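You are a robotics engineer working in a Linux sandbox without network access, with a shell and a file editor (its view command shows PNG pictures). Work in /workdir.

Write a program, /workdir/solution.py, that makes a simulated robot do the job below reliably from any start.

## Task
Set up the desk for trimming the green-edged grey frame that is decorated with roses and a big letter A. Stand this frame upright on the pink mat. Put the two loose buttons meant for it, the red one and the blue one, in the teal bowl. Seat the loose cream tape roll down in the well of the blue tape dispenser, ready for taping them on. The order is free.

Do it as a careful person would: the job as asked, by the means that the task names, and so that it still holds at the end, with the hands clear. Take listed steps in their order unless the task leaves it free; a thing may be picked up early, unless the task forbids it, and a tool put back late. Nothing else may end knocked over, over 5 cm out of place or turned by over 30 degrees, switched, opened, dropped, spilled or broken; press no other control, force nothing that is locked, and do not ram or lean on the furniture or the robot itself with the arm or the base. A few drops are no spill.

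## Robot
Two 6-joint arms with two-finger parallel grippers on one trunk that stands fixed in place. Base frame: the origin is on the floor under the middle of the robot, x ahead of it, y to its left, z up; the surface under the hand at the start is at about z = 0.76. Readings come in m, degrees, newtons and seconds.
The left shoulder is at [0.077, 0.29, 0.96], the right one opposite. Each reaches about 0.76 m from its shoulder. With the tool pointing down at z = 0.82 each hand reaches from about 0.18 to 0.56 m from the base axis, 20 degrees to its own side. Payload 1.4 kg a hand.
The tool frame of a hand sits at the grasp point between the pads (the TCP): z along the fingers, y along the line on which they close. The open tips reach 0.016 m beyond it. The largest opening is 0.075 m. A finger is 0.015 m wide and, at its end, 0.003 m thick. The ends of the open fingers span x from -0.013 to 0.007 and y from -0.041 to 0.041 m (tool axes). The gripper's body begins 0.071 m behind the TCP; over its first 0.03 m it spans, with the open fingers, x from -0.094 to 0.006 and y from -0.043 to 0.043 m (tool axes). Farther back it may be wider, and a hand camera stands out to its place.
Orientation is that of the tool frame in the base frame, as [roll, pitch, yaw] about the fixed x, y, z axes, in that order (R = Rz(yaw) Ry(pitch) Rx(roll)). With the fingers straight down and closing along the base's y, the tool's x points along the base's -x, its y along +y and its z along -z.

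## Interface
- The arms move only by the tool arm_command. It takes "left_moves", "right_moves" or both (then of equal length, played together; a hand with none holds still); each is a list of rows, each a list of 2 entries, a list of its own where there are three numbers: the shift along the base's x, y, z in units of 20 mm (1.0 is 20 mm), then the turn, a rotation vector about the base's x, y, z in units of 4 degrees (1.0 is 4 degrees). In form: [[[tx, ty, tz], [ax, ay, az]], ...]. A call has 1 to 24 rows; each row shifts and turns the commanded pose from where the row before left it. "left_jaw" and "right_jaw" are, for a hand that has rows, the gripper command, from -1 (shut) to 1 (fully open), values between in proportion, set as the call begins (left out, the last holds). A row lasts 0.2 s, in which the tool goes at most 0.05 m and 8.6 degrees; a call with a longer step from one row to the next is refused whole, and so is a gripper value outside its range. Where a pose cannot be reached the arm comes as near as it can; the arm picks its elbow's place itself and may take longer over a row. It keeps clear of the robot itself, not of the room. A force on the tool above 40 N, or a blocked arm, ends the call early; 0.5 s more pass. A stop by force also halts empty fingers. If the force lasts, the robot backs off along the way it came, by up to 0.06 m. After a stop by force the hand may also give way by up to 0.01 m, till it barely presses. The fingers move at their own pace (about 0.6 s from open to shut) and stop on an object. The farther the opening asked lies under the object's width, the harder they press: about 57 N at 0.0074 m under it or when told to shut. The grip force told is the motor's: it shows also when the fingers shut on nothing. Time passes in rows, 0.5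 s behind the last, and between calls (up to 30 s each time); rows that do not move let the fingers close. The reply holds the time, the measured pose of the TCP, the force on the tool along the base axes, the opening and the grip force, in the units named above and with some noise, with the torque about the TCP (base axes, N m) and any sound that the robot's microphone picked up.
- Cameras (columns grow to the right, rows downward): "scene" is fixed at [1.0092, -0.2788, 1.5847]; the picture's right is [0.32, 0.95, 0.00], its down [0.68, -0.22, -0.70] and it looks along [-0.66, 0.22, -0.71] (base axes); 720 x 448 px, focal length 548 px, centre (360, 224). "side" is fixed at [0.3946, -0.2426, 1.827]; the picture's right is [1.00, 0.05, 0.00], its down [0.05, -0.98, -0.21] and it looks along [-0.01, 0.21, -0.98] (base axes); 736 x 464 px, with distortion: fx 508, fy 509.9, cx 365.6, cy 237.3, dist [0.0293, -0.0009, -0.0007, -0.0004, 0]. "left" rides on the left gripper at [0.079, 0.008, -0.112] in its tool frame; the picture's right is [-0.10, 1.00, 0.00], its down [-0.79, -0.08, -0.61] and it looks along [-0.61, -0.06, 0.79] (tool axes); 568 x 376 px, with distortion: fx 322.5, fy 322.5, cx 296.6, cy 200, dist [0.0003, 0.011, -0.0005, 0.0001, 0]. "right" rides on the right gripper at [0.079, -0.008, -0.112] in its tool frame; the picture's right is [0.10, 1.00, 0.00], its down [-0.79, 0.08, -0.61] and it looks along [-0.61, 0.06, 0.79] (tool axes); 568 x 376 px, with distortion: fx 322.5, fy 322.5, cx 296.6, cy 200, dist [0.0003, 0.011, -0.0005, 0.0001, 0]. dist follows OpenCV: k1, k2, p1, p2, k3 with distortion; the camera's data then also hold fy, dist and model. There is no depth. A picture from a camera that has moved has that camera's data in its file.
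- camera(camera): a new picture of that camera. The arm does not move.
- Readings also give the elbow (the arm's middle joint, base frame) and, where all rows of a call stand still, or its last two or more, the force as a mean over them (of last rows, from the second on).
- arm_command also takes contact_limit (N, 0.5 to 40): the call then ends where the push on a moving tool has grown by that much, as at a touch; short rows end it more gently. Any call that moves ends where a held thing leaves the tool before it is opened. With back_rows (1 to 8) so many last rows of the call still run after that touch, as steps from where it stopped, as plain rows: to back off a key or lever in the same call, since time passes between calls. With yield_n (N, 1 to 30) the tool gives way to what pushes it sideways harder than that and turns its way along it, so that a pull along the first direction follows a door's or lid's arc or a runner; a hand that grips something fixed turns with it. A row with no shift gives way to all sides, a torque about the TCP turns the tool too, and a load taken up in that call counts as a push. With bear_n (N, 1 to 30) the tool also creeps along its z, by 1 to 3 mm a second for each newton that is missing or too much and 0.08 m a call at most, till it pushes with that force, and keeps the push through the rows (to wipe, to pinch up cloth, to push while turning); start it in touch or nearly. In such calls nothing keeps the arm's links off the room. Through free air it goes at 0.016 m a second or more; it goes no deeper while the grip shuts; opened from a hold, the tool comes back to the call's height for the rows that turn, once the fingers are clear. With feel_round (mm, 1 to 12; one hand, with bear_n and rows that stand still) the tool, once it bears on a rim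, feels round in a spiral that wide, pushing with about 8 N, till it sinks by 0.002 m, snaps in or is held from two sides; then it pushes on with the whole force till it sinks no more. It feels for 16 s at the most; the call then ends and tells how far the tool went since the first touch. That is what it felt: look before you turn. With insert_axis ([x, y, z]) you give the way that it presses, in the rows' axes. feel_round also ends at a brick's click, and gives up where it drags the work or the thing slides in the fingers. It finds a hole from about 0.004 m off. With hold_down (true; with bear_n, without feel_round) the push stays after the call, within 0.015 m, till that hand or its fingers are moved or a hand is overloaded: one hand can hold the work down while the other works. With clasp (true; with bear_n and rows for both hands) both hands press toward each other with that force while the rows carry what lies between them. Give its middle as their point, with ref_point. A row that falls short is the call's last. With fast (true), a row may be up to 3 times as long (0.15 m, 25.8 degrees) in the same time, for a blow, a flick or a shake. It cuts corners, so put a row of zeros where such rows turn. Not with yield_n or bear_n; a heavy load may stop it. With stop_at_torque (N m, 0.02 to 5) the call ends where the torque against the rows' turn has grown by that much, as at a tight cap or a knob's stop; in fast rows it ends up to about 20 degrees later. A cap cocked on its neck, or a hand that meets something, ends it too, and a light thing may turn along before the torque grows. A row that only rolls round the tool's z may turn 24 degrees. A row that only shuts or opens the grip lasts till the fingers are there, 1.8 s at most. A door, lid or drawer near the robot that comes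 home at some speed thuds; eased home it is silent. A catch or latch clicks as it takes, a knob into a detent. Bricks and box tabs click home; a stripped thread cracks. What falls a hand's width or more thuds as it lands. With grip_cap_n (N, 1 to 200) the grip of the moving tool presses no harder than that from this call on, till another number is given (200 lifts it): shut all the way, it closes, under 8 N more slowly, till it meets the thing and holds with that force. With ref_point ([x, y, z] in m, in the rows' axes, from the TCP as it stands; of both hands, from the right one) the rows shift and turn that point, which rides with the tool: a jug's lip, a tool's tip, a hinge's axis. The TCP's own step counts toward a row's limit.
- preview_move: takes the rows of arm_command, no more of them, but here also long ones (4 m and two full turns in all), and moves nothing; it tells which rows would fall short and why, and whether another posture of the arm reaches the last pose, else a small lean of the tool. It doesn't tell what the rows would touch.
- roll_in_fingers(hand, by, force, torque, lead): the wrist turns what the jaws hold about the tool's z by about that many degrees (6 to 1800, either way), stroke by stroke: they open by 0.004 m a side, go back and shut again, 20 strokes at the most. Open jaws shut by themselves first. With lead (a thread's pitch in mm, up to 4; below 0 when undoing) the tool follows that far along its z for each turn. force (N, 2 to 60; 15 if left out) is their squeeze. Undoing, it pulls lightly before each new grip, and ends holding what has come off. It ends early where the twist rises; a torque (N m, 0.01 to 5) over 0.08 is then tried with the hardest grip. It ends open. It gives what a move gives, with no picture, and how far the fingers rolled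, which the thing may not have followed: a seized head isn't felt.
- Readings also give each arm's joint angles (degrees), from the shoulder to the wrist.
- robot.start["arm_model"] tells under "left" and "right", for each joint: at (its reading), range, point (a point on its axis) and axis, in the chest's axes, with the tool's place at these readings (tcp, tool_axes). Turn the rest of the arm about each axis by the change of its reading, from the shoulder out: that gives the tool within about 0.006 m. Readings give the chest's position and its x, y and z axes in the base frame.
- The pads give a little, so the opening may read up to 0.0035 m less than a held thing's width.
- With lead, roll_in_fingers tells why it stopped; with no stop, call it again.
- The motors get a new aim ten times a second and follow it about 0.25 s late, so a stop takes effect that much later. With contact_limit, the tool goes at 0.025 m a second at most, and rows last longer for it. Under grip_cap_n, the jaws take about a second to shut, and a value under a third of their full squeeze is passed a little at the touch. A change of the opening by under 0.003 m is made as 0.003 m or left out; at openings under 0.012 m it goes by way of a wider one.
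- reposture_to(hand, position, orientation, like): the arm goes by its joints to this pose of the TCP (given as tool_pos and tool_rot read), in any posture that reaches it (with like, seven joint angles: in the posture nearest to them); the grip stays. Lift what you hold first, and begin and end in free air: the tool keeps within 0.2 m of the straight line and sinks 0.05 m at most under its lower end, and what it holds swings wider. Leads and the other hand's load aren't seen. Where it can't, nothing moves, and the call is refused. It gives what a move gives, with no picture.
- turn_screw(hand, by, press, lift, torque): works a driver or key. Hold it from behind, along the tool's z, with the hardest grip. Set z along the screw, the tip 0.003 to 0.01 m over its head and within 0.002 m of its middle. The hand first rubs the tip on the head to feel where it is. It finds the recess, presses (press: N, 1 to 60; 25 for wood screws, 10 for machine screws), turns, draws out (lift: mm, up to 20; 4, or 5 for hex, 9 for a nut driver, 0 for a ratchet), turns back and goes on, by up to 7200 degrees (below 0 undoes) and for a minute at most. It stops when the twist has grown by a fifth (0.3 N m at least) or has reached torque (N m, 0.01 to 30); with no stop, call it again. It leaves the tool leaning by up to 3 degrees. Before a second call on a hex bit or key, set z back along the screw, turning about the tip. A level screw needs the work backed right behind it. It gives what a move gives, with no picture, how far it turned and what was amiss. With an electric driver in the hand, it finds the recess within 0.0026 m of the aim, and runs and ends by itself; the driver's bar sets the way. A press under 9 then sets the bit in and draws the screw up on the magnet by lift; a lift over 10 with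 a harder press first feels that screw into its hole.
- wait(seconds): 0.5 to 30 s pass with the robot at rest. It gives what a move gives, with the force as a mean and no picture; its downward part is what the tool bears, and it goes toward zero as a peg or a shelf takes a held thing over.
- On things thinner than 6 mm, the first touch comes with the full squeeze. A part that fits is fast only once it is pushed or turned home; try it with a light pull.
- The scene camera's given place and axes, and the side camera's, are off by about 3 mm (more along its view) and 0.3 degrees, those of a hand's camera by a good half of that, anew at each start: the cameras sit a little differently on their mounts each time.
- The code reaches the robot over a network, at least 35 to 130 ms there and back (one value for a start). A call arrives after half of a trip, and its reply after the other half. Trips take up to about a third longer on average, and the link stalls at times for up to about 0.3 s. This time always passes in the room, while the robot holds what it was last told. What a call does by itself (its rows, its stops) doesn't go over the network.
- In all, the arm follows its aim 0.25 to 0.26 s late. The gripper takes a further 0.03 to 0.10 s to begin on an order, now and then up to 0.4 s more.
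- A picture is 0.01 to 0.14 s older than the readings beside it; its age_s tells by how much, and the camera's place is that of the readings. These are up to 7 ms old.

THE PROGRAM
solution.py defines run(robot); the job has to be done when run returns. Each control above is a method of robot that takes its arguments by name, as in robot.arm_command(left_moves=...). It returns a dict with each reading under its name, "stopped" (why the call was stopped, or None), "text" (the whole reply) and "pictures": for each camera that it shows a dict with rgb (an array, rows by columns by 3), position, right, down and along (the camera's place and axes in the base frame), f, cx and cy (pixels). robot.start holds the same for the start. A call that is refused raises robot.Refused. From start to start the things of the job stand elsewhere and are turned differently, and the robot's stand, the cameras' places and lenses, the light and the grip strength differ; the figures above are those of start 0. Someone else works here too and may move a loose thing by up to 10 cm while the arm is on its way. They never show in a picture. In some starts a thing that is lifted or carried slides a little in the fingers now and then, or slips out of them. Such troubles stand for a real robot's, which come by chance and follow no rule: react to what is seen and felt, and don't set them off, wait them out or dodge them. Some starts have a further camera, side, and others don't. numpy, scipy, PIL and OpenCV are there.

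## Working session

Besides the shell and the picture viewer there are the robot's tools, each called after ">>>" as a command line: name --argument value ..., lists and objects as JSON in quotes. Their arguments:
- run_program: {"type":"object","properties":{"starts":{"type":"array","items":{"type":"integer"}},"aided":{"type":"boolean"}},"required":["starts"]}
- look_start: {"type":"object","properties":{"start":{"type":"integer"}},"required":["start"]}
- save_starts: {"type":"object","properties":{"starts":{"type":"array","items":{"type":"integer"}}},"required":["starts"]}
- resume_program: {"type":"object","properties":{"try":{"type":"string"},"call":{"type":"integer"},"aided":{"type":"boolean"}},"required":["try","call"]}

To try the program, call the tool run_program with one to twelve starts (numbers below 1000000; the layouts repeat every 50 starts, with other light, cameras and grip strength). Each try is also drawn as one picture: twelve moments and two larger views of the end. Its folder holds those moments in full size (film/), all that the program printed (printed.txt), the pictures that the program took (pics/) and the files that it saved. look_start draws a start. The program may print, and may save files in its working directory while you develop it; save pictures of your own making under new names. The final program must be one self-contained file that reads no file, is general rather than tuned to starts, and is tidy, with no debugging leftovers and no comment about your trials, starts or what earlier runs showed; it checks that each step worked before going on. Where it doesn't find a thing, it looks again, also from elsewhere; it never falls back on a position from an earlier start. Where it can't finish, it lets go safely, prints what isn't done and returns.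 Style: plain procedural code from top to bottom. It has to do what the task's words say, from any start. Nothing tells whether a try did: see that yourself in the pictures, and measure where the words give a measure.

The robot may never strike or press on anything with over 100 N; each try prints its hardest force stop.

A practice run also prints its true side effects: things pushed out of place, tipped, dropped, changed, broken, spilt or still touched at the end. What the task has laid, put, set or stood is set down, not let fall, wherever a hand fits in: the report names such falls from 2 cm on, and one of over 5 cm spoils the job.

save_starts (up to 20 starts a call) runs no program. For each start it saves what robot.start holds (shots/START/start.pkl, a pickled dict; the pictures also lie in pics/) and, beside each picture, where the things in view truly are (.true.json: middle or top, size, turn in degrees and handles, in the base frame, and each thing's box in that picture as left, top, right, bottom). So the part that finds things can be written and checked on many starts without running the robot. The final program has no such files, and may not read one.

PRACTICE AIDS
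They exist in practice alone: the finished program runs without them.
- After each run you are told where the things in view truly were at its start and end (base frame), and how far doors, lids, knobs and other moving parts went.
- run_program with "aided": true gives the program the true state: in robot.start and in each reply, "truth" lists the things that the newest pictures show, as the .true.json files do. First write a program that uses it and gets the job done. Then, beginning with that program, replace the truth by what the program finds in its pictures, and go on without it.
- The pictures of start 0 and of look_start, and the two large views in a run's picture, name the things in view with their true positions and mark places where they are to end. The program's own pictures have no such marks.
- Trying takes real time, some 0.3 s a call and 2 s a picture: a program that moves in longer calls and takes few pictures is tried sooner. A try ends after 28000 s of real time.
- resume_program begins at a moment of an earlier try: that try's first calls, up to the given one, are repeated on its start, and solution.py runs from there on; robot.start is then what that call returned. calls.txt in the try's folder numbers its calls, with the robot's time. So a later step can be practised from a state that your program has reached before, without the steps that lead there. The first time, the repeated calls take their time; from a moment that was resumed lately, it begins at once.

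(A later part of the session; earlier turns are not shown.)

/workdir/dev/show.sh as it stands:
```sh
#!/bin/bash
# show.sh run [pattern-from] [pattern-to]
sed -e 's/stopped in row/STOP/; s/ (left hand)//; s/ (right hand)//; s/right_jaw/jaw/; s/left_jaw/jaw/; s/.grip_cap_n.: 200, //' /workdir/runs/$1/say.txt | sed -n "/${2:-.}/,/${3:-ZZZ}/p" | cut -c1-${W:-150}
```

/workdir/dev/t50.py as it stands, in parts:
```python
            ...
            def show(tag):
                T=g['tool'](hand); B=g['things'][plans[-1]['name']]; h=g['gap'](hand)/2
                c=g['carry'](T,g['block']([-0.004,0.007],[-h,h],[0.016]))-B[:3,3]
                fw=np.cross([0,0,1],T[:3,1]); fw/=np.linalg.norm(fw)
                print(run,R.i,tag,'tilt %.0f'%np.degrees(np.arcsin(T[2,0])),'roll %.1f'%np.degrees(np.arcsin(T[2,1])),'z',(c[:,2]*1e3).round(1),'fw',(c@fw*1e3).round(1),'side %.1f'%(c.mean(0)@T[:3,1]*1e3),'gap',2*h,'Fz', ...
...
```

>>> run_program --starts '[18,19,20,21,22,24,25,26,27,28,29,31]' --aided true

```text
start 18: the program ran to its end; ended at 278 s after 177 calls; force stops 0; side effects: none; picture: runs/021_start18/film.png
truly, at the start (base frame, m): decorated letter frame middle [0.39, 0.163, 0.829], turned 158.0 degrees; pink craft mat middle [0.658, 0.0, 0.761], turned -103.0 degrees; button middle [0.376, 0.007, 0.762], turned -162.0 degrees; bead bowl middle [0.426, -0.232, 0.783], turned -160.0 degrees; button middle [0.267, -0.19, 0.762], turned 69.0 degrees; tape roll middle [0.479, 0.022, 0.785], turned -63.0 degrees; tape dispenser well top [0.457, -0.06, 0.77], turned -90.0 degrees; frame strut middle [0.375, 0.118, 0.8], turned to 59.5 degrees (shut 0.0, open 60.0); tape strip middle [0.415, -0.06, 0.816], turned -90.0 degrees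; tape dispenser middle [0.45, -0.06, 0.788], turned -90.0 degrees; chipboard scrap middle [0.54, -0.201, 0.761], turned -65.0 degrees; hole press lever middle [0.566, -0.41, 0.895], turned to -0.0 degrees (shut 0.0, open 30.0); chipboard scrap middle [0.532, -0.329, 0.761], turned -20.0 degrees; self-adhesive rose middle [0.62, -0.28, 0.766], turned -16.0 degrees; hole press pin middle [0.615, -0.41, 0.83], slid to -0.0 (shut 0.0, open 0.022); waxed backing card middle [0.63, -0.257, 0.76], turned -98.0 degrees
truly, at the end (base frame, m): decorated letter frame middle [0.626, 0.015, 0.831], turned 139.0 degrees; pink craft mat middle [0.658, 0.0, 0.761], turned -103.0 degrees; bead bowl middle [0.426, -0.232, 0.783], turned -160.0 degrees; button middle [0.425, -0.232, 0.772], turned 149.0 degrees; tape roll middle [0.458, -0.06, 0.795], turned -90.0 degrees; tape dispenser well top [0.457, -0.06, 0.77], turned -90.0 degrees; hole press lever middle [0.566, -0.41, 0.895], turned to -0.0 degrees (shut 0.0, open 30.0); embosser crank middle [0.543, -0.69, 0.872], turned to 0.0 degrees (shut 0.0, open 720.0)
truly, parts that move: frame strut turns from 0 (shut) to 60 (open) degrees: 59.5 at the start, 59.5 to 59.9 on the way, 59.7 at the end; hole press lever turns from 0 (shut) to 30 (open) degrees: -0 at the start, -0 to -0 on the way, -0 at the end; hole press pin slides from 0 (shut) to 22 (open) mm: -0 at the start, -0 to -0 on the way, -0 at the end; embosser crank turns from 0 (shut) to 720 (open) degrees: 0 at the start, 0 to 0 on the way, 0 at the end; middle desk drawer slides from 0 (shut) to 320 (open) mm: 0 at the start, 0 to 0 on the way, 0 at the end
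Done.

start 19: the program ran to its end; ended at 306 s after 188 calls; force stops 0; side effects: none; picture: runs/021_start19/film.png
truly, at the start (base frame, m): decorated letter frame middle [0.4, 0.262, 0.829], turned -143.0 degrees; pink craft mat middle [0.658, 0.05, 0.761], turned -103.0 degrees; button middle [0.47, 0.142, 0.762], turned -42.0 degrees; bead bowl middle [0.377, -0.174, 0.783], turned 65.0 degrees; button middle [0.255, -0.052, 0.762], turned -153.0 degrees; tape roll middle [0.31, 0.133, 0.785], turned -69.0 degrees; tape dispenser well top [0.457, -0.01, 0.77], turned -90.0 degrees; tape strip middle [0.415, -0.01, 0.816], turned -90.0 degrees; tape dispenser middle [0.45, -0.01, 0.788], turned -90.0 degrees; frame strut middle [0.432, 0.227, 0.8], turned to 59.5 degrees (shut 0.0, open 60.0); rubber stamp middle [0.55, 0.49, 0.774], turned -90.0 degrees; chipboard scrap middle [0.54, -0.151, 0.761], turned -65.0 degrees; left desk drawer middle [0.432, 0.6, 0.653], slid to 0.0 (shut 0.0, open 0.32); middle desk drawer middle [0.431, 0.05, 0.653], slid to 0.0 (shut 0.0, open 0.32); ink pad middle [0.59, 0.38, 0.768], turned -90.0 degrees; wooden plaque middle [0.565, 0.61, 0.766], turned -87.0 degrees
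truly, at the end (base frame, m): decorated letter frame middle [0.633, 0.095, 0.831], turned 141.0 degrees; pink craft mat middle [0.658, 0.05, 0.761], turned -103.0 degrees; bead bowl middle [0.377, -0.174, 0.783], turned 65.0 degrees; button middle [0.376, -0.174, 0.772], turned -153.0 degrees; tape roll middle [0.458, -0.01, 0.795], turned -90.0 degrees; tape dispenser well top [0.457, -0.01, 0.77], turned -90.0 degrees; embosser crank middle [0.543, -0.64, 0.872], turned to 0.0 degrees (shut 0.0, open 720.0); hole press lever middle [0.566, -0.36, 0.895], turned to -0.0 degrees (shut 0.0, open 30.0)
truly, parts that move: frame strut turns from 0 (shut) to 60 (open) degrees: 59.5 at the start, 59.5 to 59.9 on the way, 59.6 at the end; left desk drawer slides from 0 (shut) to 320 (open) mm: 0 at the start, 0 to 0 on the way, 0 at the end; middle desk drawer slides from 0 (shut) to 320 (open) mm: 0 at the start, 0 to 0 on the way, 0 at the end; hole press lever turns from 0 (shut) to 30 (open) degrees: -0 at the start, -0 to -0 on the way, -0 at the end; embosser crank turns from 0 (shut) to 720 (open) degrees: 0 at the start, 0 to 0 on the way, 0 at the end; hole press pin slides from 0 (shut) to 22 (open) mm: -0 at the start, -0 to -0 on the way, -0 at the end
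Done.

start 20: the program ran to its end; ended at 367 s after 205 calls; force stops 0; side effects: none; picture: runs/021_start20/film.png
truly, at the start (base frame, m): decorated letter frame middle [0.348, 0.279, 0.829], turned 30.0 degrees; pink craft mat middle [0.658, -0.05, 0.761], turned -103.0 degrees; button middle [0.342, 0.134, 0.762], turned 76.0 degrees; bead bowl middle [0.43, -0.237, 0.783], turned -88.0 degrees; button middle [0.365, -0.052, 0.762], turned -91.0 degrees; tape roll middle [0.48, -0.006, 0.785], turned -18.0 degrees; tape dispenser well top [0.457, -0.11, 0.77], turned -90.0 degrees; tape strip middle [0.415, -0.11, 0.816], turned -90.0 degrees; frame strut middle [0.32, 0.318, 0.8], turned to 59.5 degrees (shut 0.0, open 60.0); hole press lever middle [0.566, -0.46, 0.895], turned to -0.0 degrees (shut 0.0, open 30.0); tape dispenser middle [0.45, -0.11, 0.788], turned -90.0 degrees; chipboard scrap middle [0.54, -0.251, 0.761], turned -65.0 degrees; chipboard scrap middle [0.532, -0.379, 0.761], turned -20.0 degrees; hole press pin middle [0.615, -0.46, 0.83], slid to -0.0 (shut 0.0, open 0.022); self-adhesive rose middle [0.62, -0.33, 0.766], turned -16.0 degrees; waxed backing card middle [0.63, -0.307, 0.76], turned -98.0 degrees
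truly, at the end (base frame, m): decorated letter frame middle [0.651, 0.0, 0.83], turned 79.0 degrees; pink craft mat middle [0.658, -0.05, 0.761], turned -103.0 degrees; bead bowl middle [0.43, -0.237, 0.783], turned -88.0 degrees; button middle [0.428, -0.238, 0.772], turned -121.0 degrees; tape roll middle [0.457, -0.11, 0.795], turned 91.0 degrees; tape dispenser well top [0.457, -0.11, 0.77], turned -90.0 degrees; hole press lever middle [0.566, -0.46, 0.895], turned to -0.0 degrees (shut 0.0, open 30.0)
truly, parts that move: frame strut turns from 0 (shut) to 60 (open) degrees: 59.5 at the start, 59.5 to 59.9 on the way, 59.8 at the end; hole press lever turns from 0 (shut) to 30 (open) degrees: -0 at the start, -0 to -0 on the way, -0 at the end; hole press pin slides from 0 (shut) to 22 (open) mm: -0 at the start, -0 to -0 on the way, -0 at the end; middle desk drawer slides from 0 (shut) to 320 (open) mm: 0 at the start, 0 to 0 on the way, 0 at the end; trinket box lid turns from 0 (shut) to 105 (open) degrees: -0 at the start, -0 to -0 on the way, -0 at the end; left desk drawer slides from 0 (shut) to 320 (open) mm: 0 at the start, 0 to 0 on the way, 0 at the end
Done.

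start 21: the program ran to its end; ended at 290 s after 178 calls; force stops 0; side effects: none; picture: runs/021_start21/film.png
truly, at the start (base frame, m): decorated letter frame middle [0.413, 0.289, 0.829], turned -29.0 degrees; pink craft mat middle [0.658, 0.0, 0.761], turned -103.0 degrees; button middle [0.284, 0.071, 0.762], turned 172.0 degrees; bead bowl middle [0.402, -0.255, 0.783], turned 111.0 degrees; button middle [0.427, -0.004, 0.762], turned 77.0 degrees; tape roll middle [0.478, 0.073, 0.785], turned -166.0 degrees; tape dispenser well top [0.457, -0.06, 0.77], turned -90.0 degrees; tape strip middle [0.415, -0.06, 0.816], turned -90.0 degrees; tape dispenser middle [0.45, -0.06, 0.788], turned -90.0 degrees; frame strut middle [0.432, 0.332, 0.8], turned to 59.5 degrees (shut 0.0, open 60.0); chipboard scrap middle [0.54, -0.201, 0.761], turned -65.0 degrees; chipboard scrap middle [0.532, -0.33, 0.761], turned -20.0 degrees; middle desk drawer middle [0.431, 0.0, 0.653], slid to 0.0 (shut 0.0, open 0.32); hole press lever middle [0.566, -0.41, 0.895], turned to -0.0 degrees (shut 0.0, open 30.0); ink pad middle [0.59, 0.33, 0.768], turned -90.0 degrees; self-adhesive rose middle [0.62, -0.28, 0.766], turned -16.0 degrees
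truly, at the end (base frame, m): decorated letter frame middle [0.616, -0.051, 0.831], turned 0.0 degrees; pink craft mat middle [0.658, 0.0, 0.761], turned -103.0 degrees; bead bowl middle [0.402, -0.255, 0.783], turned 111.0 degrees; button middle [0.402, -0.258, 0.772], turned 32.0 degrees; tape roll middle [0.458, -0.061, 0.795], turned -90.0 degrees; tape dispenser well top [0.457, -0.06, 0.77], turned -90.0 degrees; hole press lever middle [0.566, -0.41, 0.895], turned to -0.0 degrees (shut 0.0, open 30.0); embosser crank middle [0.543, -0.69, 0.872], turned to 0.0 degrees (shut 0.0, open 720.0)
truly, parts that move: frame strut turns from 0 (shut) to 60 (open) degrees: 59.5 at the start, 59.5 to 59.9 on the way, 59.8 at the end; middle desk drawer slides from 0 (shut) to 320 (open) mm: 0 at the start, 0 to 0 on the way, 0 at the end; hole press lever turns from 0 (shut) to 30 (open) degrees: -0 at the start, -0 to -0 on the way, -0 at the end; hole press pin slides from 0 (shut) to 22 (open) mm: -0 at the start, -0 to -0 on the way, -0 at the end; left desk drawer slides from 0 (shut) to 320 (open) mm: 0 at the start, 0 to 0 on the way, 0 at the end; embosser crank turns from 0 (shut) to 720 (open) degrees: 0 at the start, 0 to 0 on the way, 0 at the end
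Done.

start 22: the program ran to its end; ended at 318 s after 188 calls; force stops 0; side effects: none; picture: runs/021_start22/film.png
truly, at the start (base frame, m): decorated letter frame middle [0.407, 0.226, 0.829], turned 113.0 degrees; pink craft mat middle [0.708, -0.05, 0.761], turned -103.0 degrees; button middle [0.368, 0.112, 0.762], turned 105.0 degrees; bead bowl middle [0.44, -0.253, 0.783], turned -53.0 degrees; button middle [0.326, -0.279, 0.762], turned 155.0 degrees; tape roll middle [0.521, -0.013, 0.785], turned -24.0 degrees; tape dispenser well top [0.507, -0.11, 0.77], turned -90.0 degrees; tape strip middle [0.465, -0.11, 0.816], turned -90.0 degrees; frame strut middle [0.366, 0.204, 0.8], turned to 59.5 degrees (shut 0.0, open 60.0); tape dispenser middle [0.5, -0.11, 0.788], turned -90.0 degrees; chipboard scrap middle [0.59, -0.251, 0.761], turned -65.0 degrees; middle desk drawer middle [0.481, -0.05, 0.653], slid to 0.0 (shut 0.0, open 0.32); chipboard scrap middle [0.582, -0.38, 0.761], turned -20.0 degrees
truly, at the end (base frame, m): decorated letter frame middle [0.7, 0.002, 0.83], turned 71.0 degrees; pink craft mat middle [0.708, -0.05, 0.761], turned -103.0 degrees; bead bowl middle [0.44, -0.253, 0.783], turned -53.0 degrees; button middle [0.436, -0.255, 0.772], turned -70.0 degrees; tape roll middle [0.508, -0.109, 0.795], turned -91.0 degrees; tape dispenser well top [0.507, -0.11, 0.77], turned -90.0 degrees; hole press lever middle [0.616, -0.46, 0.895], turned to -0.0 degrees (shut 0.0, open 30.0)
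truly, parts that move: frame strut turns from 0 (shut) to 60 (open) degrees: 59.5 at the start, 59.4 to 59.9 on the way, 59.8 at the end; middle desk drawer slides from 0 (shut) to 320 (open) mm: 0 at the start, 0 to 0 on the way, 0 at the end; hole press lever turns from 0 (shut) to 30 (open) degrees: -0 at the start, -0 to -0 on the way, -0 at the end; hole press pin slides from 0 (shut) to 22 (open) mm: -0 at the start, -0 to -0 on the way, -0 at the end; left desk drawer slides from 0 (shut) to 320 (open) mm: 0 at the start, 0 to 0 on the way, 0 at the end
Done.

start 24: the program ran to its end; ended at 322 s after 189 calls; force stops 0; side effects: none; picture: runs/021_start24/film.png
truly, at the start (base frame, m): decorated letter frame middle [0.41, 0.355, 0.829], turned 21.0 degrees; pink craft mat middle [0.708, 0.05, 0.761], turned -103.0 degrees; button middle [0.313, 0.097, 0.762], turned 92.0 degrees; bead bowl middle [0.373, -0.151, 0.783], turned 170.0 degrees; button middle [0.504, -0.119, 0.762], turned -92.0 degrees; tape roll middle [0.398, 0.049, 0.785], turned -161.0 degrees; tape dispenser well top [0.507, -0.01, 0.77], turned -90.0 degrees; frame strut middle [0.389, 0.398, 0.8], turned to 59.5 degrees (shut 0.0, open 60.0); tape strip middle [0.465, -0.01, 0.816], turned -90.0 degrees; tape dispenser middle [0.5, -0.01, 0.788], turned -90.0 degrees; chipboard scrap middle [0.59, -0.151, 0.761], turned -65.0 degrees; chipboard scrap middle [0.582, -0.28, 0.761], turned -20.0 degrees; hole press lever middle [0.616, -0.36, 0.895], turned to -0.0 degrees (shut 0.0, open 30.0); ink pad middle [0.64, 0.38, 0.768], turned -90.0 degrees; middle desk drawer middle [0.481, 0.05, 0.653], slid to 0.0 (shut 0.0, open 0.32); rubber stamp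 middle [0.6, 0.49, 0.774], turned -90.0 degrees
truly, at the end (base frame, m): decorated letter frame middle [0.702, 0.079, 0.831], turned 69.0 degrees; pink craft mat middle [0.708, 0.05, 0.761], turned -103.0 degrees; bead bowl middle [0.373, -0.151, 0.783], turned 170.0 degrees; button middle [0.372, -0.151, 0.772], turned -19.0 degrees; tape roll middle [0.508, -0.011, 0.795], turned 90.0 degrees; tape dispenser well top [0.507, -0.01, 0.77], turned -90.0 degrees
truly, parts that move: frame strut turns from 0 (shut) to 60 (open) degrees: 59.5 at the start, 59.5 to 59.9 on the way, 59.7 at the end; hole press lever turns from 0 (shut) to 30 (open) degrees: -0 at the start, -0 to -0 on the way, -0 at the end; middle desk drawer slides from 0 (shut) to 320 (open) mm: 0 at the start, 0 to 0 on the way, 0 at the end; hole press pin slides from 0 (shut) to 22 (open) mm: -0 at the start, -0 to -0 on the way, -0 at the end; pencil box lid turns from 0 (shut) to 100 (open) degrees: -0 at the start, -0 to -0 on the way, -0 at the end
Done.

start 25: the program ran to its end; ended at 300 s after 177 calls; force stops 0; side effects: none; picture: runs/021_start25/film.png
truly, at the start (base frame, m): decorated letter frame middle [0.39, 0.233, 0.829], turned 127.0 degrees; pink craft mat middle [0.658, 0.0, 0.761], turned -103.0 degrees; button middle [0.339, -0.077, 0.762], turned -104.0 degrees; bead bowl middle [0.421, -0.192, 0.783], turned -133.0 degrees; button middle [0.251, -0.137, 0.762], turned -121.0 degrees; tape roll middle [0.401, 0.089, 0.785], turned -71.0 degrees; tape dispenser well top [0.457, -0.06, 0.77], turned -90.0 degrees; tape strip middle [0.415, -0.06, 0.816], turned -90.0 degrees; frame strut middle [0.355, 0.201, 0.8], turned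 to 59.5 degrees (shut 0.0, open 60.0); tape dispenser middle [0.45, -0.06, 0.788], turned -90.0 degrees; chipboard scrap middle [0.54, -0.201, 0.761], turned -65.0 degrees; middle desk drawer middle [0.431, 0.0, 0.653], slid to 0.0 (shut 0.0, open 0.32); chipboard scrap middle [0.532, -0.33, 0.761], turned -20.0 degrees; hole press lever middle [0.566, -0.41, 0.895], turned to -0.0 degrees (shut 0.0, open 30.0); self-adhesive rose middle [0.64, -0.235, 0.766], turned -53.0 degrees; self-adhesive rose middle [0.62, -0.28, 0.766], turned -16.0 degrees
truly, at the end (base frame, m): decorated letter frame middle [0.657, 0.056, 0.831], turned 71.0 degrees; pink craft mat middle [0.658, 0.0, 0.761], turned -103.0 degrees; button middle [0.417, -0.196, 0.769], turned 92.0 degrees; bead bowl middle [0.421, -0.192, 0.783], turned -133.0 degrees; button middle [0.424, -0.193, 0.772], turned -63.0 degrees; tape roll middle [0.458, -0.059, 0.795], turned -90.0 degrees; tape dispenser well top [0.457, -0.06, 0.77], turned -90.0 degrees; hole press lever middle [0.566, -0.41, 0.895], turned to -0.0 degrees (shut 0.0, open 30.0); embosser crank middle [0.543, -0.69, 0.872], turned to 0.0 degrees (shut 0.0, open 720.0)
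truly, parts that move: frame strut turns from 0 (shut) to 60 (open) degrees: 59.5 at the start, 59.5 to 59.9 on the way, 59.6 at the end; middle desk drawer slides from 0 (shut) to 320 (open) mm: 0 at the start, 0 to 0 on the way, 0 at the end; hole press lever turns from 0 (shut) to 30 (open) degrees: -0 at the start, -0 to -0 on the way, -0 at the end; embosser crank turns from 0 (shut) to 720 (open) degrees: 0 at the start, 0 to 0 on the way, 0 at the end; hole press pin slides from 0 (shut) to 22 (open) mm: -0 at the start, -0 to -0 on the way, -0 at the end
Done.

start 26: the program ran to its end; ended at 300 s after 179 calls; force stops 0; side effects: none; picture: runs/021_start26/film.png
truly, at the start (base frame, m): decorated letter frame middle [0.329, 0.268, 0.829], turned 67.0 degrees; pink craft mat middle [0.658, 0.0, 0.761], turned -103.0 degrees; button middle [0.49, 0.036, 0.762], turned 102.0 degrees; bead bowl middle [0.412, -0.351, 0.783], turned -8.0 degrees; button middle [0.354, -0.258, 0.762], turned 37.0 degrees; tape roll middle [0.396, 0.021, 0.785], turned 11.0 degrees; tape dispenser well top [0.457, -0.06, 0.77], turned -90.0 degrees; tape strip middle [0.415, -0.06, 0.816], turned -90.0 degrees; frame strut middle [0.284, 0.283, 0.8], turned to 59.5 degrees (shut 0.0, open 60.0); hole press lever middle [0.566, -0.41, 0.895], turned to -0.0 degrees (shut 0.0, open 30.0); tape dispenser middle [0.45, -0.06, 0.788], turned -90.0 degrees; chipboard scrap middle [0.532, -0.329, 0.761], turned -20.0 degrees; chipboard scrap middle [0.54, -0.201, 0.761], turned -65.0 degrees; hole press pin middle [0.615, -0.41, 0.83], slid to -0.0 (shut 0.0, open 0.022); self-adhesive rose middle [0.62, -0.28, 0.766], turned -16.0 degrees; middle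 desk drawer middle [0.431, 0.0, 0.653], slid to 0.0 (shut 0.0, open 0.32)
truly, at the end (base frame, m): decorated letter frame middle [0.656, 0.049, 0.831], turned 69.0 degrees; pink craft mat middle [0.658, 0.0, 0.761], turned -103.0 degrees; button middle [0.416, -0.35, 0.769], turned 178.0 degrees; bead bowl middle [0.412, -0.351, 0.783], turned -8.0 degrees; button middle [0.414, -0.351, 0.772], turned -142.0 degrees; tape roll middle [0.458, -0.06, 0.795], turned -90.0 degrees; hole press lever middle [0.566, -0.41, 0.895], turned to -0.0 degrees (shut 0.0, open 30.0); embosser crank middle [0.543, -0.69, 0.872], turned to 0.0 degrees (shut 0.0, open 720.0)
truly, parts that move: frame strut turns from 0 (shut) to 60 (open) degrees: 59.5 at the start, 59.5 to 59.9 on the way, 59.8 at the end; hole press lever turns from 0 (shut) to 30 (open) degrees: -0 at the start, -0 to -0 on the way, -0 at the end; hole press pin slides from 0 (shut) to 22 (open) mm: -0 at the start, -0 to -0 on the way, -0 at the end; middle desk drawer slides from 0 (shut) to 320 (open) mm: 0 at the start, 0 to 0 on the way, 0 at the end; embosser crank turns from 0 (shut) to 720 (open) degrees: 0 at the start, 0 to 0 on the way, 0 at the end; left desk drawer slides from 0 (shut) to 320 (open) mm: 0 at the start, 0 to 0 on the way, 0 at the end
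Done.

start 27: the program ran to its end; ended at 285 s after 174 calls; force stops 0; side effects: none; picture: runs/021_start27/film.png
truly, at the start (base frame, m): decorated letter frame middle [0.419, 0.29, 0.829], turned 173.0 degrees; pink craft mat middle [0.658, 0.05, 0.761], turned -103.0 degrees; button middle [0.253, 0.136, 0.762], turned 92.0 degrees; bead bowl middle [0.425, -0.134, 0.783], turned 47.0 degrees; button middle [0.292, -0.17, 0.762], turned 99.0 degrees; tape roll middle [0.437, 0.136, 0.785], turned -90.0 degrees; tape dispenser well top [0.457, -0.01, 0.77], turned -90.0 degrees; tape strip middle [0.415, -0.01, 0.816], turned -90.0 degrees; tape dispenser middle [0.45, -0.01, 0.788], turned -90.0 degrees; frame strut middle [0.417, 0.242, 0.8], turned to 59.5 degrees (shut 0.0, open 60.0); chipboard scrap middle [0.54, -0.151, 0.761], turned -65.0 degrees; rubber stamp middle [0.55, 0.49, 0.774], turned -90.0 degrees; middle desk drawer middle [0.431, 0.05, 0.653], slid to 0.0 (shut 0.0, open 0.32); left desk drawer middle [0.432, 0.6, 0.653], slid to 0.0 (shut 0.0, open 0.32); ink pad middle [0.59, 0.38, 0.768], turned -90.0 degrees; wooden plaque middle [0.565, 0.61, 0.766], turned -87.0 degrees
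truly, at the end (base frame, m): decorated letter frame middle [0.655, 0.1, 0.831], turned 70.0 degrees; pink craft mat middle [0.658, 0.05, 0.761], turned -103.0 degrees; button middle [0.423, -0.134, 0.769], turned 32.0 degrees; bead bowl middle [0.425, -0.134, 0.783], turned 47.0 degrees; button middle [0.423, -0.136, 0.772], turned 115.0 degrees; tape roll middle [0.458, -0.011, 0.795], turned -90.0 degrees; tape dispenser well top [0.457, -0.01, 0.77], turned -90.0 degrees; embosser crank middle [0.543, -0.64, 0.872], turned to 0.0 degrees (shut 0.0, open 720.0); hole press lever middle [0.566, -0.36, 0.895], turned to -0.0 degrees (shut 0.0, open 30.0)
truly, parts that move: frame strut turns from 0 (shut) to 60 (open) degrees: 59.5 at the start, 59.5 to 59.9 on the way, 59.7 at the end; middle desk drawer slides from 0 (shut) to 320 (open) mm: 0 at the start, 0 to 0 on the way, 0 at the end; left desk drawer slides from 0 (shut) to 320 (open) mm: 0 at the start, 0 to 0 on the way, 0 at the end; hole press lever turns from 0 (shut) to 30 (open) degrees: -0 at the start, -0 to -0 on the way, -0 at the end; embosser crank turns from 0 (shut) to 720 (open) degrees: 0 at the start, 0 to 0 on the way, 0 at the end; hole press pin slides from 0 (shut) to 22 (open) mm: -0 at the start, -0 to -0 on the way, -0 at the end
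Done.

start 28: the program ran to its end; ended at 309 s after 185 calls; force stops 0; side effects: none; picture: runs/021_start28/film.png
truly, at the start (base frame, m): decorated letter frame middle [0.44, 0.295, 0.829], turned 37.0 degrees; pink craft mat middle [0.708, -0.05, 0.761], turned -103.0 degrees; button middle [0.405, 0.102, 0.762], turned 173.0 degrees; bead bowl middle [0.447, -0.364, 0.783], turned 129.0 degrees; button middle [0.31, -0.268, 0.762], turned 83.0 degrees; tape roll middle [0.414, 0.003, 0.785], turned -130.0 degrees; tape dispenser well top [0.507, -0.11, 0.77], turned -90.0 degrees; tape strip middle [0.465, -0.11, 0.816], turned -90.0 degrees; tape dispenser middle [0.5, -0.11, 0.788], turned -90.0 degrees; frame strut middle [0.408, 0.33, 0.8], turned to 59.5 degrees (shut 0.0, open 60.0); chipboard scrap middle [0.59, -0.251, 0.761], turned -65.0 degrees; middle desk drawer middle [0.481, -0.05, 0.653], slid to 0.0 (shut 0.0, open 0.32); ink pad middle [0.64, 0.28, 0.768], turned -90.0 degrees; chipboard scrap middle [0.582, -0.38, 0.761], turned -20.0 degrees
truly, at the end (base frame, m): decorated letter frame middle [0.684, -0.019, 0.832], turned 8.0 degrees; pink craft mat middle [0.708, -0.05, 0.761], turned -103.0 degrees; button middle [0.446, -0.364, 0.769], turned 142.0 degrees; bead bowl middle [0.447, -0.364, 0.783], turned 129.0 degrees; button middle [0.444, -0.366, 0.772], turned 142.0 degrees; tape roll middle [0.508, -0.11, 0.795], turned -89.0 degrees; tape dispenser well top [0.507, -0.11, 0.77], turned -90.0 degrees
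truly, parts that move: frame strut turns from 0 (shut) to 60 (open) degrees: 59.5 at the start, 54.3 to 59.9 on the way, 54.3 at the end; middle desk drawer slides from 0 (shut) to 320 (open) mm: 0 at the start, 0 to 0 on the way, 0 at the end; hole press lever turns from 0 (shut) to 30 (open) degrees: -0 at the start, -0 to -0 on the way, -0 at the end; hole press pin slides from 0 (shut) to 22 (open) mm: -0 at the start, -0 to -0 on the way, -0 at the end; left desk drawer slides from 0 (shut) to 320 (open) mm: 0 at the start, 0 to 0 on the way, 0 at the end; trinket box lid turns from 0 (shut) to 105 (open) degrees: -0 at the start, -0 to -0 on the way, -0 at the end
Done.

start 29: the program ran to its end; ended at 284 s after 176 calls; force stops 0; side effects: none; picture: runs/021_start29/film.png
truly, at the start (base frame, m): decorated letter frame middle [0.395, 0.165, 0.829], turned -19.0 degrees; pink craft mat middle [0.658, 0.0, 0.761], turned -103.0 degrees; button middle [0.251, -0.018, 0.762], turned -8.0 degrees; bead bowl middle [0.421, -0.256, 0.783], turned 57.0 degrees; button middle [0.307, -0.242, 0.762], turned -147.0 degrees; tape roll middle [0.479, 0.019, 0.785], turned -139.0 degrees; tape dispenser well top [0.457, -0.06, 0.77], turned -90.0 degrees; tape strip middle [0.415, -0.06, 0.816], turned -90.0 degrees; tape dispenser middle [0.45, -0.06, 0.788], turned -90.0 degrees; chipboard scrap middle [0.54, -0.201, 0.761], turned -65.0 degrees; hole press lever middle [0.566, -0.41, 0.895], turned to -0.0 degrees (shut 0.0, open 30.0); frame strut middle [0.406, 0.211, 0.8], turned to 59.5 degrees (shut 0.0, open 60.0); chipboard scrap middle [0.532, -0.329, 0.761], turned -20.0 degrees; rubber stamp middle [0.55, 0.44, 0.774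], turned -90.0 degrees; self-adhesive rose middle [0.62, -0.28, 0.766], turned -16.0 degrees; hole press pin middle [0.615, -0.41, 0.83], slid to -0.0 (shut 0.0, open 0.022)
truly, at the end (base frame, m): decorated letter frame middle [0.661, 0.053, 0.83], turned 71.0 degrees; pink craft mat middle [0.658, 0.0, 0.761], turned -103.0 degrees; bead bowl middle [0.421, -0.256, 0.783], turned 57.0 degrees; button middle [0.42, -0.257, 0.772], turned 154.0 degrees; tape roll middle [0.457, -0.059, 0.795], turned -91.0 degrees; tape dispenser well top [0.457, -0.06, 0.77], turned -90.0 degrees; hole press lever middle [0.566, -0.41, 0.895], turned to -0.0 degrees (shut 0.0, open 30.0); embosser crank middle [0.543, -0.69, 0.872], turned to 0.0 degrees (shut 0.0, open 720.0)
truly, parts that move: hole press lever turns from 0 (shut) to 30 (open) degrees: -0 at the start, -0 to -0 on the way, -0 at the end; frame strut turns from 0 (shut) to 60 (open) degrees: 59.5 at the start, 59.5 to 59.9 on the way, 59.8 at the end; hole press pin slides from 0 (shut) to 22 (open) mm: -0 at the start, -0 to -0 on the way, -0 at the end; embosser crank turns from 0 (shut) to 720 (open) degrees: 0 at the start, 0 to 0 on the way, 0 at the end; middle desk drawer slides from 0 (shut) to 320 (open) mm: 0 at the start, 0 to 0 on the way, 0 at the end
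Done.

start 31: the program ran to its end; ended at 304 s after 185 calls; force stops 0; side effects: none; picture: runs/021_start31/film.png
truly, at the start (base frame, m): decorated letter frame middle [0.356, 0.125, 0.829], turned 112.0 degrees; pink craft mat middle [0.708, 0.0, 0.761], turned -103.0 degrees; button middle [0.4, -0.005, 0.762], turned 29.0 degrees; bead bowl middle [0.404, -0.238, 0.783], turned -154.0 degrees; button middle [0.385, -0.054, 0.762], turned 95.0 degrees; tape roll middle [0.501, 0.054, 0.785], turned -167.0 degrees; tape dispenser well top [0.507, -0.06, 0.77], turned -90.0 degrees; frame strut middle [0.313, 0.104, 0.8], turned to 59.5 degrees (shut 0.0, open 60.0); tape strip middle [0.465, -0.06, 0.816], turned -90.0 degrees; tape dispenser middle [0.5, -0.06, 0.788], turned -90.0 degrees; middle desk drawer middle [0.481, 0.0, 0.653], slid to 0.0 (shut 0.0, open 0.32); ink pad middle [0.64, 0.33, 0.768], turned -90.0 degrees
truly, at the end (base frame, m): decorated letter frame middle [0.686, 0.058, 0.831], turned 141.0 degrees; pink craft mat middle [0.708, 0.0, 0.761], turned -103.0 degrees; bead bowl middle [0.404, -0.238, 0.783], turned -154.0 degrees; button middle [0.403, -0.241, 0.772], turned 18.0 degrees; tape roll middle [0.508, -0.06, 0.795], turned -90.0 degrees; tape dispenser well top [0.507, -0.06, 0.77], turned -90.0 degrees
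truly, parts that move: frame strut turns from 0 (shut) to 60 (open) degrees: 59.5 at the start, 59.5 to 59.9 on the way, 59.5 at the end; middle desk drawer slides from 0 (shut) to 320 (open) mm: 0 at the start, 0 to 0 on the way, 0 at the end; hole press lever turns from 0 (shut) to 30 (open) degrees: -0 at the start, -0 to -0 on the way, -0 at the end; hole press pin slides from 0 (shut) to 22 (open) mm: -0 at the start, -0 to -0 on the way, -0 at the end
Done.
```

```bash
cd /workdir/dev; cat > brief.sh <<'EOF'
#!/bin/bash
# brief.sh RUNPREFIX : unusual events only
for d in /workdir/runs/$1_*; do r=$(basename $d); echo "== $r $(./show.sh $r | grep '^PLAN' | awk '{printf "%s%s%s ", substr($2,1,2), ($3=="button"?substr($4,1,1):substr($3,1,1)), ($0~/STOPOVER/?">":"")}') $(./show.sh $r | grep -E '^down.*true' | sed -E 's/.*true (\[[^]]*\]).*/\1/' | tr -d '\n')"; W=200 ./show.sh $r | grep -E 'blocked|setback|FAILED|True|UNPL|STOP |left the|thud|fell' | cut -c1-130; done
EOF
chmod +x brief.sh; ./brief.sh 021; ./show.sh 021_start28 '^took frame' '^PLAN red' | head -40
```

```text
== 021_start18 ror frr rer blr  [ 0.  0. 51.]
== 021_start19 rol ror frl rel blr  [ 0.  2. 58.]
refit frame [372.8 355.7 829. ] yaw -142 err [-4.2 -0.3  1. ] 0.0 [0.15 1.56] True
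setback
== 021_start20 ror ror frl rer blr  [ 0.  1. 55.]
setback
== 021_start21 rol frl rer blr  [ 0. -1. 53.]
  pic#67 l UNPLACED q=0.17 a=145 chi=-1 [0. 0. 0. 0. 0. 0.]
  pic#73 l UNPLACED q=0.11 a=82 chi=-1 [0. 0. 0. 0. 0. 0.]
== 021_start22 ror frr rer blr  [ 0.  1. 50.]
== 021_start24 rol ror frl rer blr  [ 0. -1. 49.]
refit frame [444.9 443.7 829. ] yaw 17 err [ 4.9 -2.3  1. ] -0.8 [0.03 1.62] True
setback
== 021_start25 ror frl rer blr  [ 0.  0. 49.]
== 021_start26 ror frl rer blr  [ 0.  0. 53.]
== 021_start27 rol frl rer blr  [-1. -1. 55.]
== 021_start28 ror frl frl rer blr  [ 1.  1. 57.]
refit frame [450.9 358.3 829. ] yaw 34 err [2.9 0.3 1. ] 0.9 [0.29 1.48] True
setback
== 021_start29 rol frl rer blr  [-2. -1. 56.]
== 021_start31 rol frr frr rer blr  [ 0.  0. 55.]
refit frame [399.8  74.3 829. ] yaw 113 err [-2.2 -3.7  1. ] -0.4 [0.25 1.74] True
setback
took frame left
  #83 t=144.5 l n=7  [0.3761, 0.3714, 0.9061] F [0.6, 0.2, -4.2] gap 0.0116 51.4  
  #84 t=150.2 l n=23  [0.6344, 0.0229, 0.923] F [-8.5, 4.4, 0.4] gap 0.0116 50.7  
  #85 t=150.9 l n=1  [0.6344, 0.0228, 0.9231] F [-7.6, 4.7, -0.3] gap 0.0116 50.8  
  pic#86 l  q=0.68 a=656 chi=5 [ 1.   0.1 -0.9  0.7  0.1  0.2]
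regauge frame [667.  -27.  844.5] yaw -1 err [ 2.  -6.  -0.5] 2.1 [0.8  1.38] [  0.9   1.9  11.3  30.1 359.6 -53.3]
  #89 t=155.7 l n=16  [0.6147, 0.0023, 0.9082] F [5.4, -2.2, -1.5] gap 0.0116 50.6  
  #90 t=157.5 l n=6  [0.6194, 0.0205, 0.9084] F [4.6, -3.1, -2.0] gap 0.0116 51.2  
  #91 t=159.1 l n=5  [0.6202, 0.0219, 0.9091] F [1.1, -1.0, -3.0] gap 0.0116 50.4  
  #92 t=160.6 l n=5  [0.6184, 0.0173, 0.9108] F [0.2, 0.0, -4.3] gap 0.0116 51.1  
  #93 t=162.6 l n=7  [0.6207, 0.0156, 0.9071] F [-5.1, 2.0, -0.3] gap 0.0116 51.3  
  #94 t=164.2 l n=5  [0.6248, 0.0167, 0.9047] F [-4.7, 1.8, 2.3] gap 0.0116 51.0  
  #95 t=165.8 l n=5  [0.6239, 0.0144, 0.9039] F [0.7, 0.7, 2.6] gap 0.0116 50.7  
down 1.9
  #96 t=167.1 l n=2 {'jaw': 0.5466666666666669} [0.6255, 0.014, 0.9052] F [-2.8, 1.6, 1.1] gap 0.0583 0.1  
  #97 t=169.7 l n=10  [0.5792, 0.0281, 0.9278] F [4.6, -2.1, -0.6] gap 0.0583 0.1  
  #98 t=170.5 l n=1  [0.5792, 0.0281, 0.9279] F [4.6, -0.8, -1.5] gap 0.0583 0.1  
  pic#99 l  q=0.69 a=444 chi=5 [-1.5 -1.8 -0.7  0.4  0.3 -0.1]
refit frame [684.5 -26.3 831. ] yaw 5 err [ 0.5 -7.3 -1. ] -3.3 [1.27 1.24] False
PLAN red button right final 6.9 place [ 0.446 -0.366  0.776] skew [  0.   0. -60.] q [41. 67. 50. 60. 78. 99.] [-13.  38.  99.  43.  94.  75.]
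```

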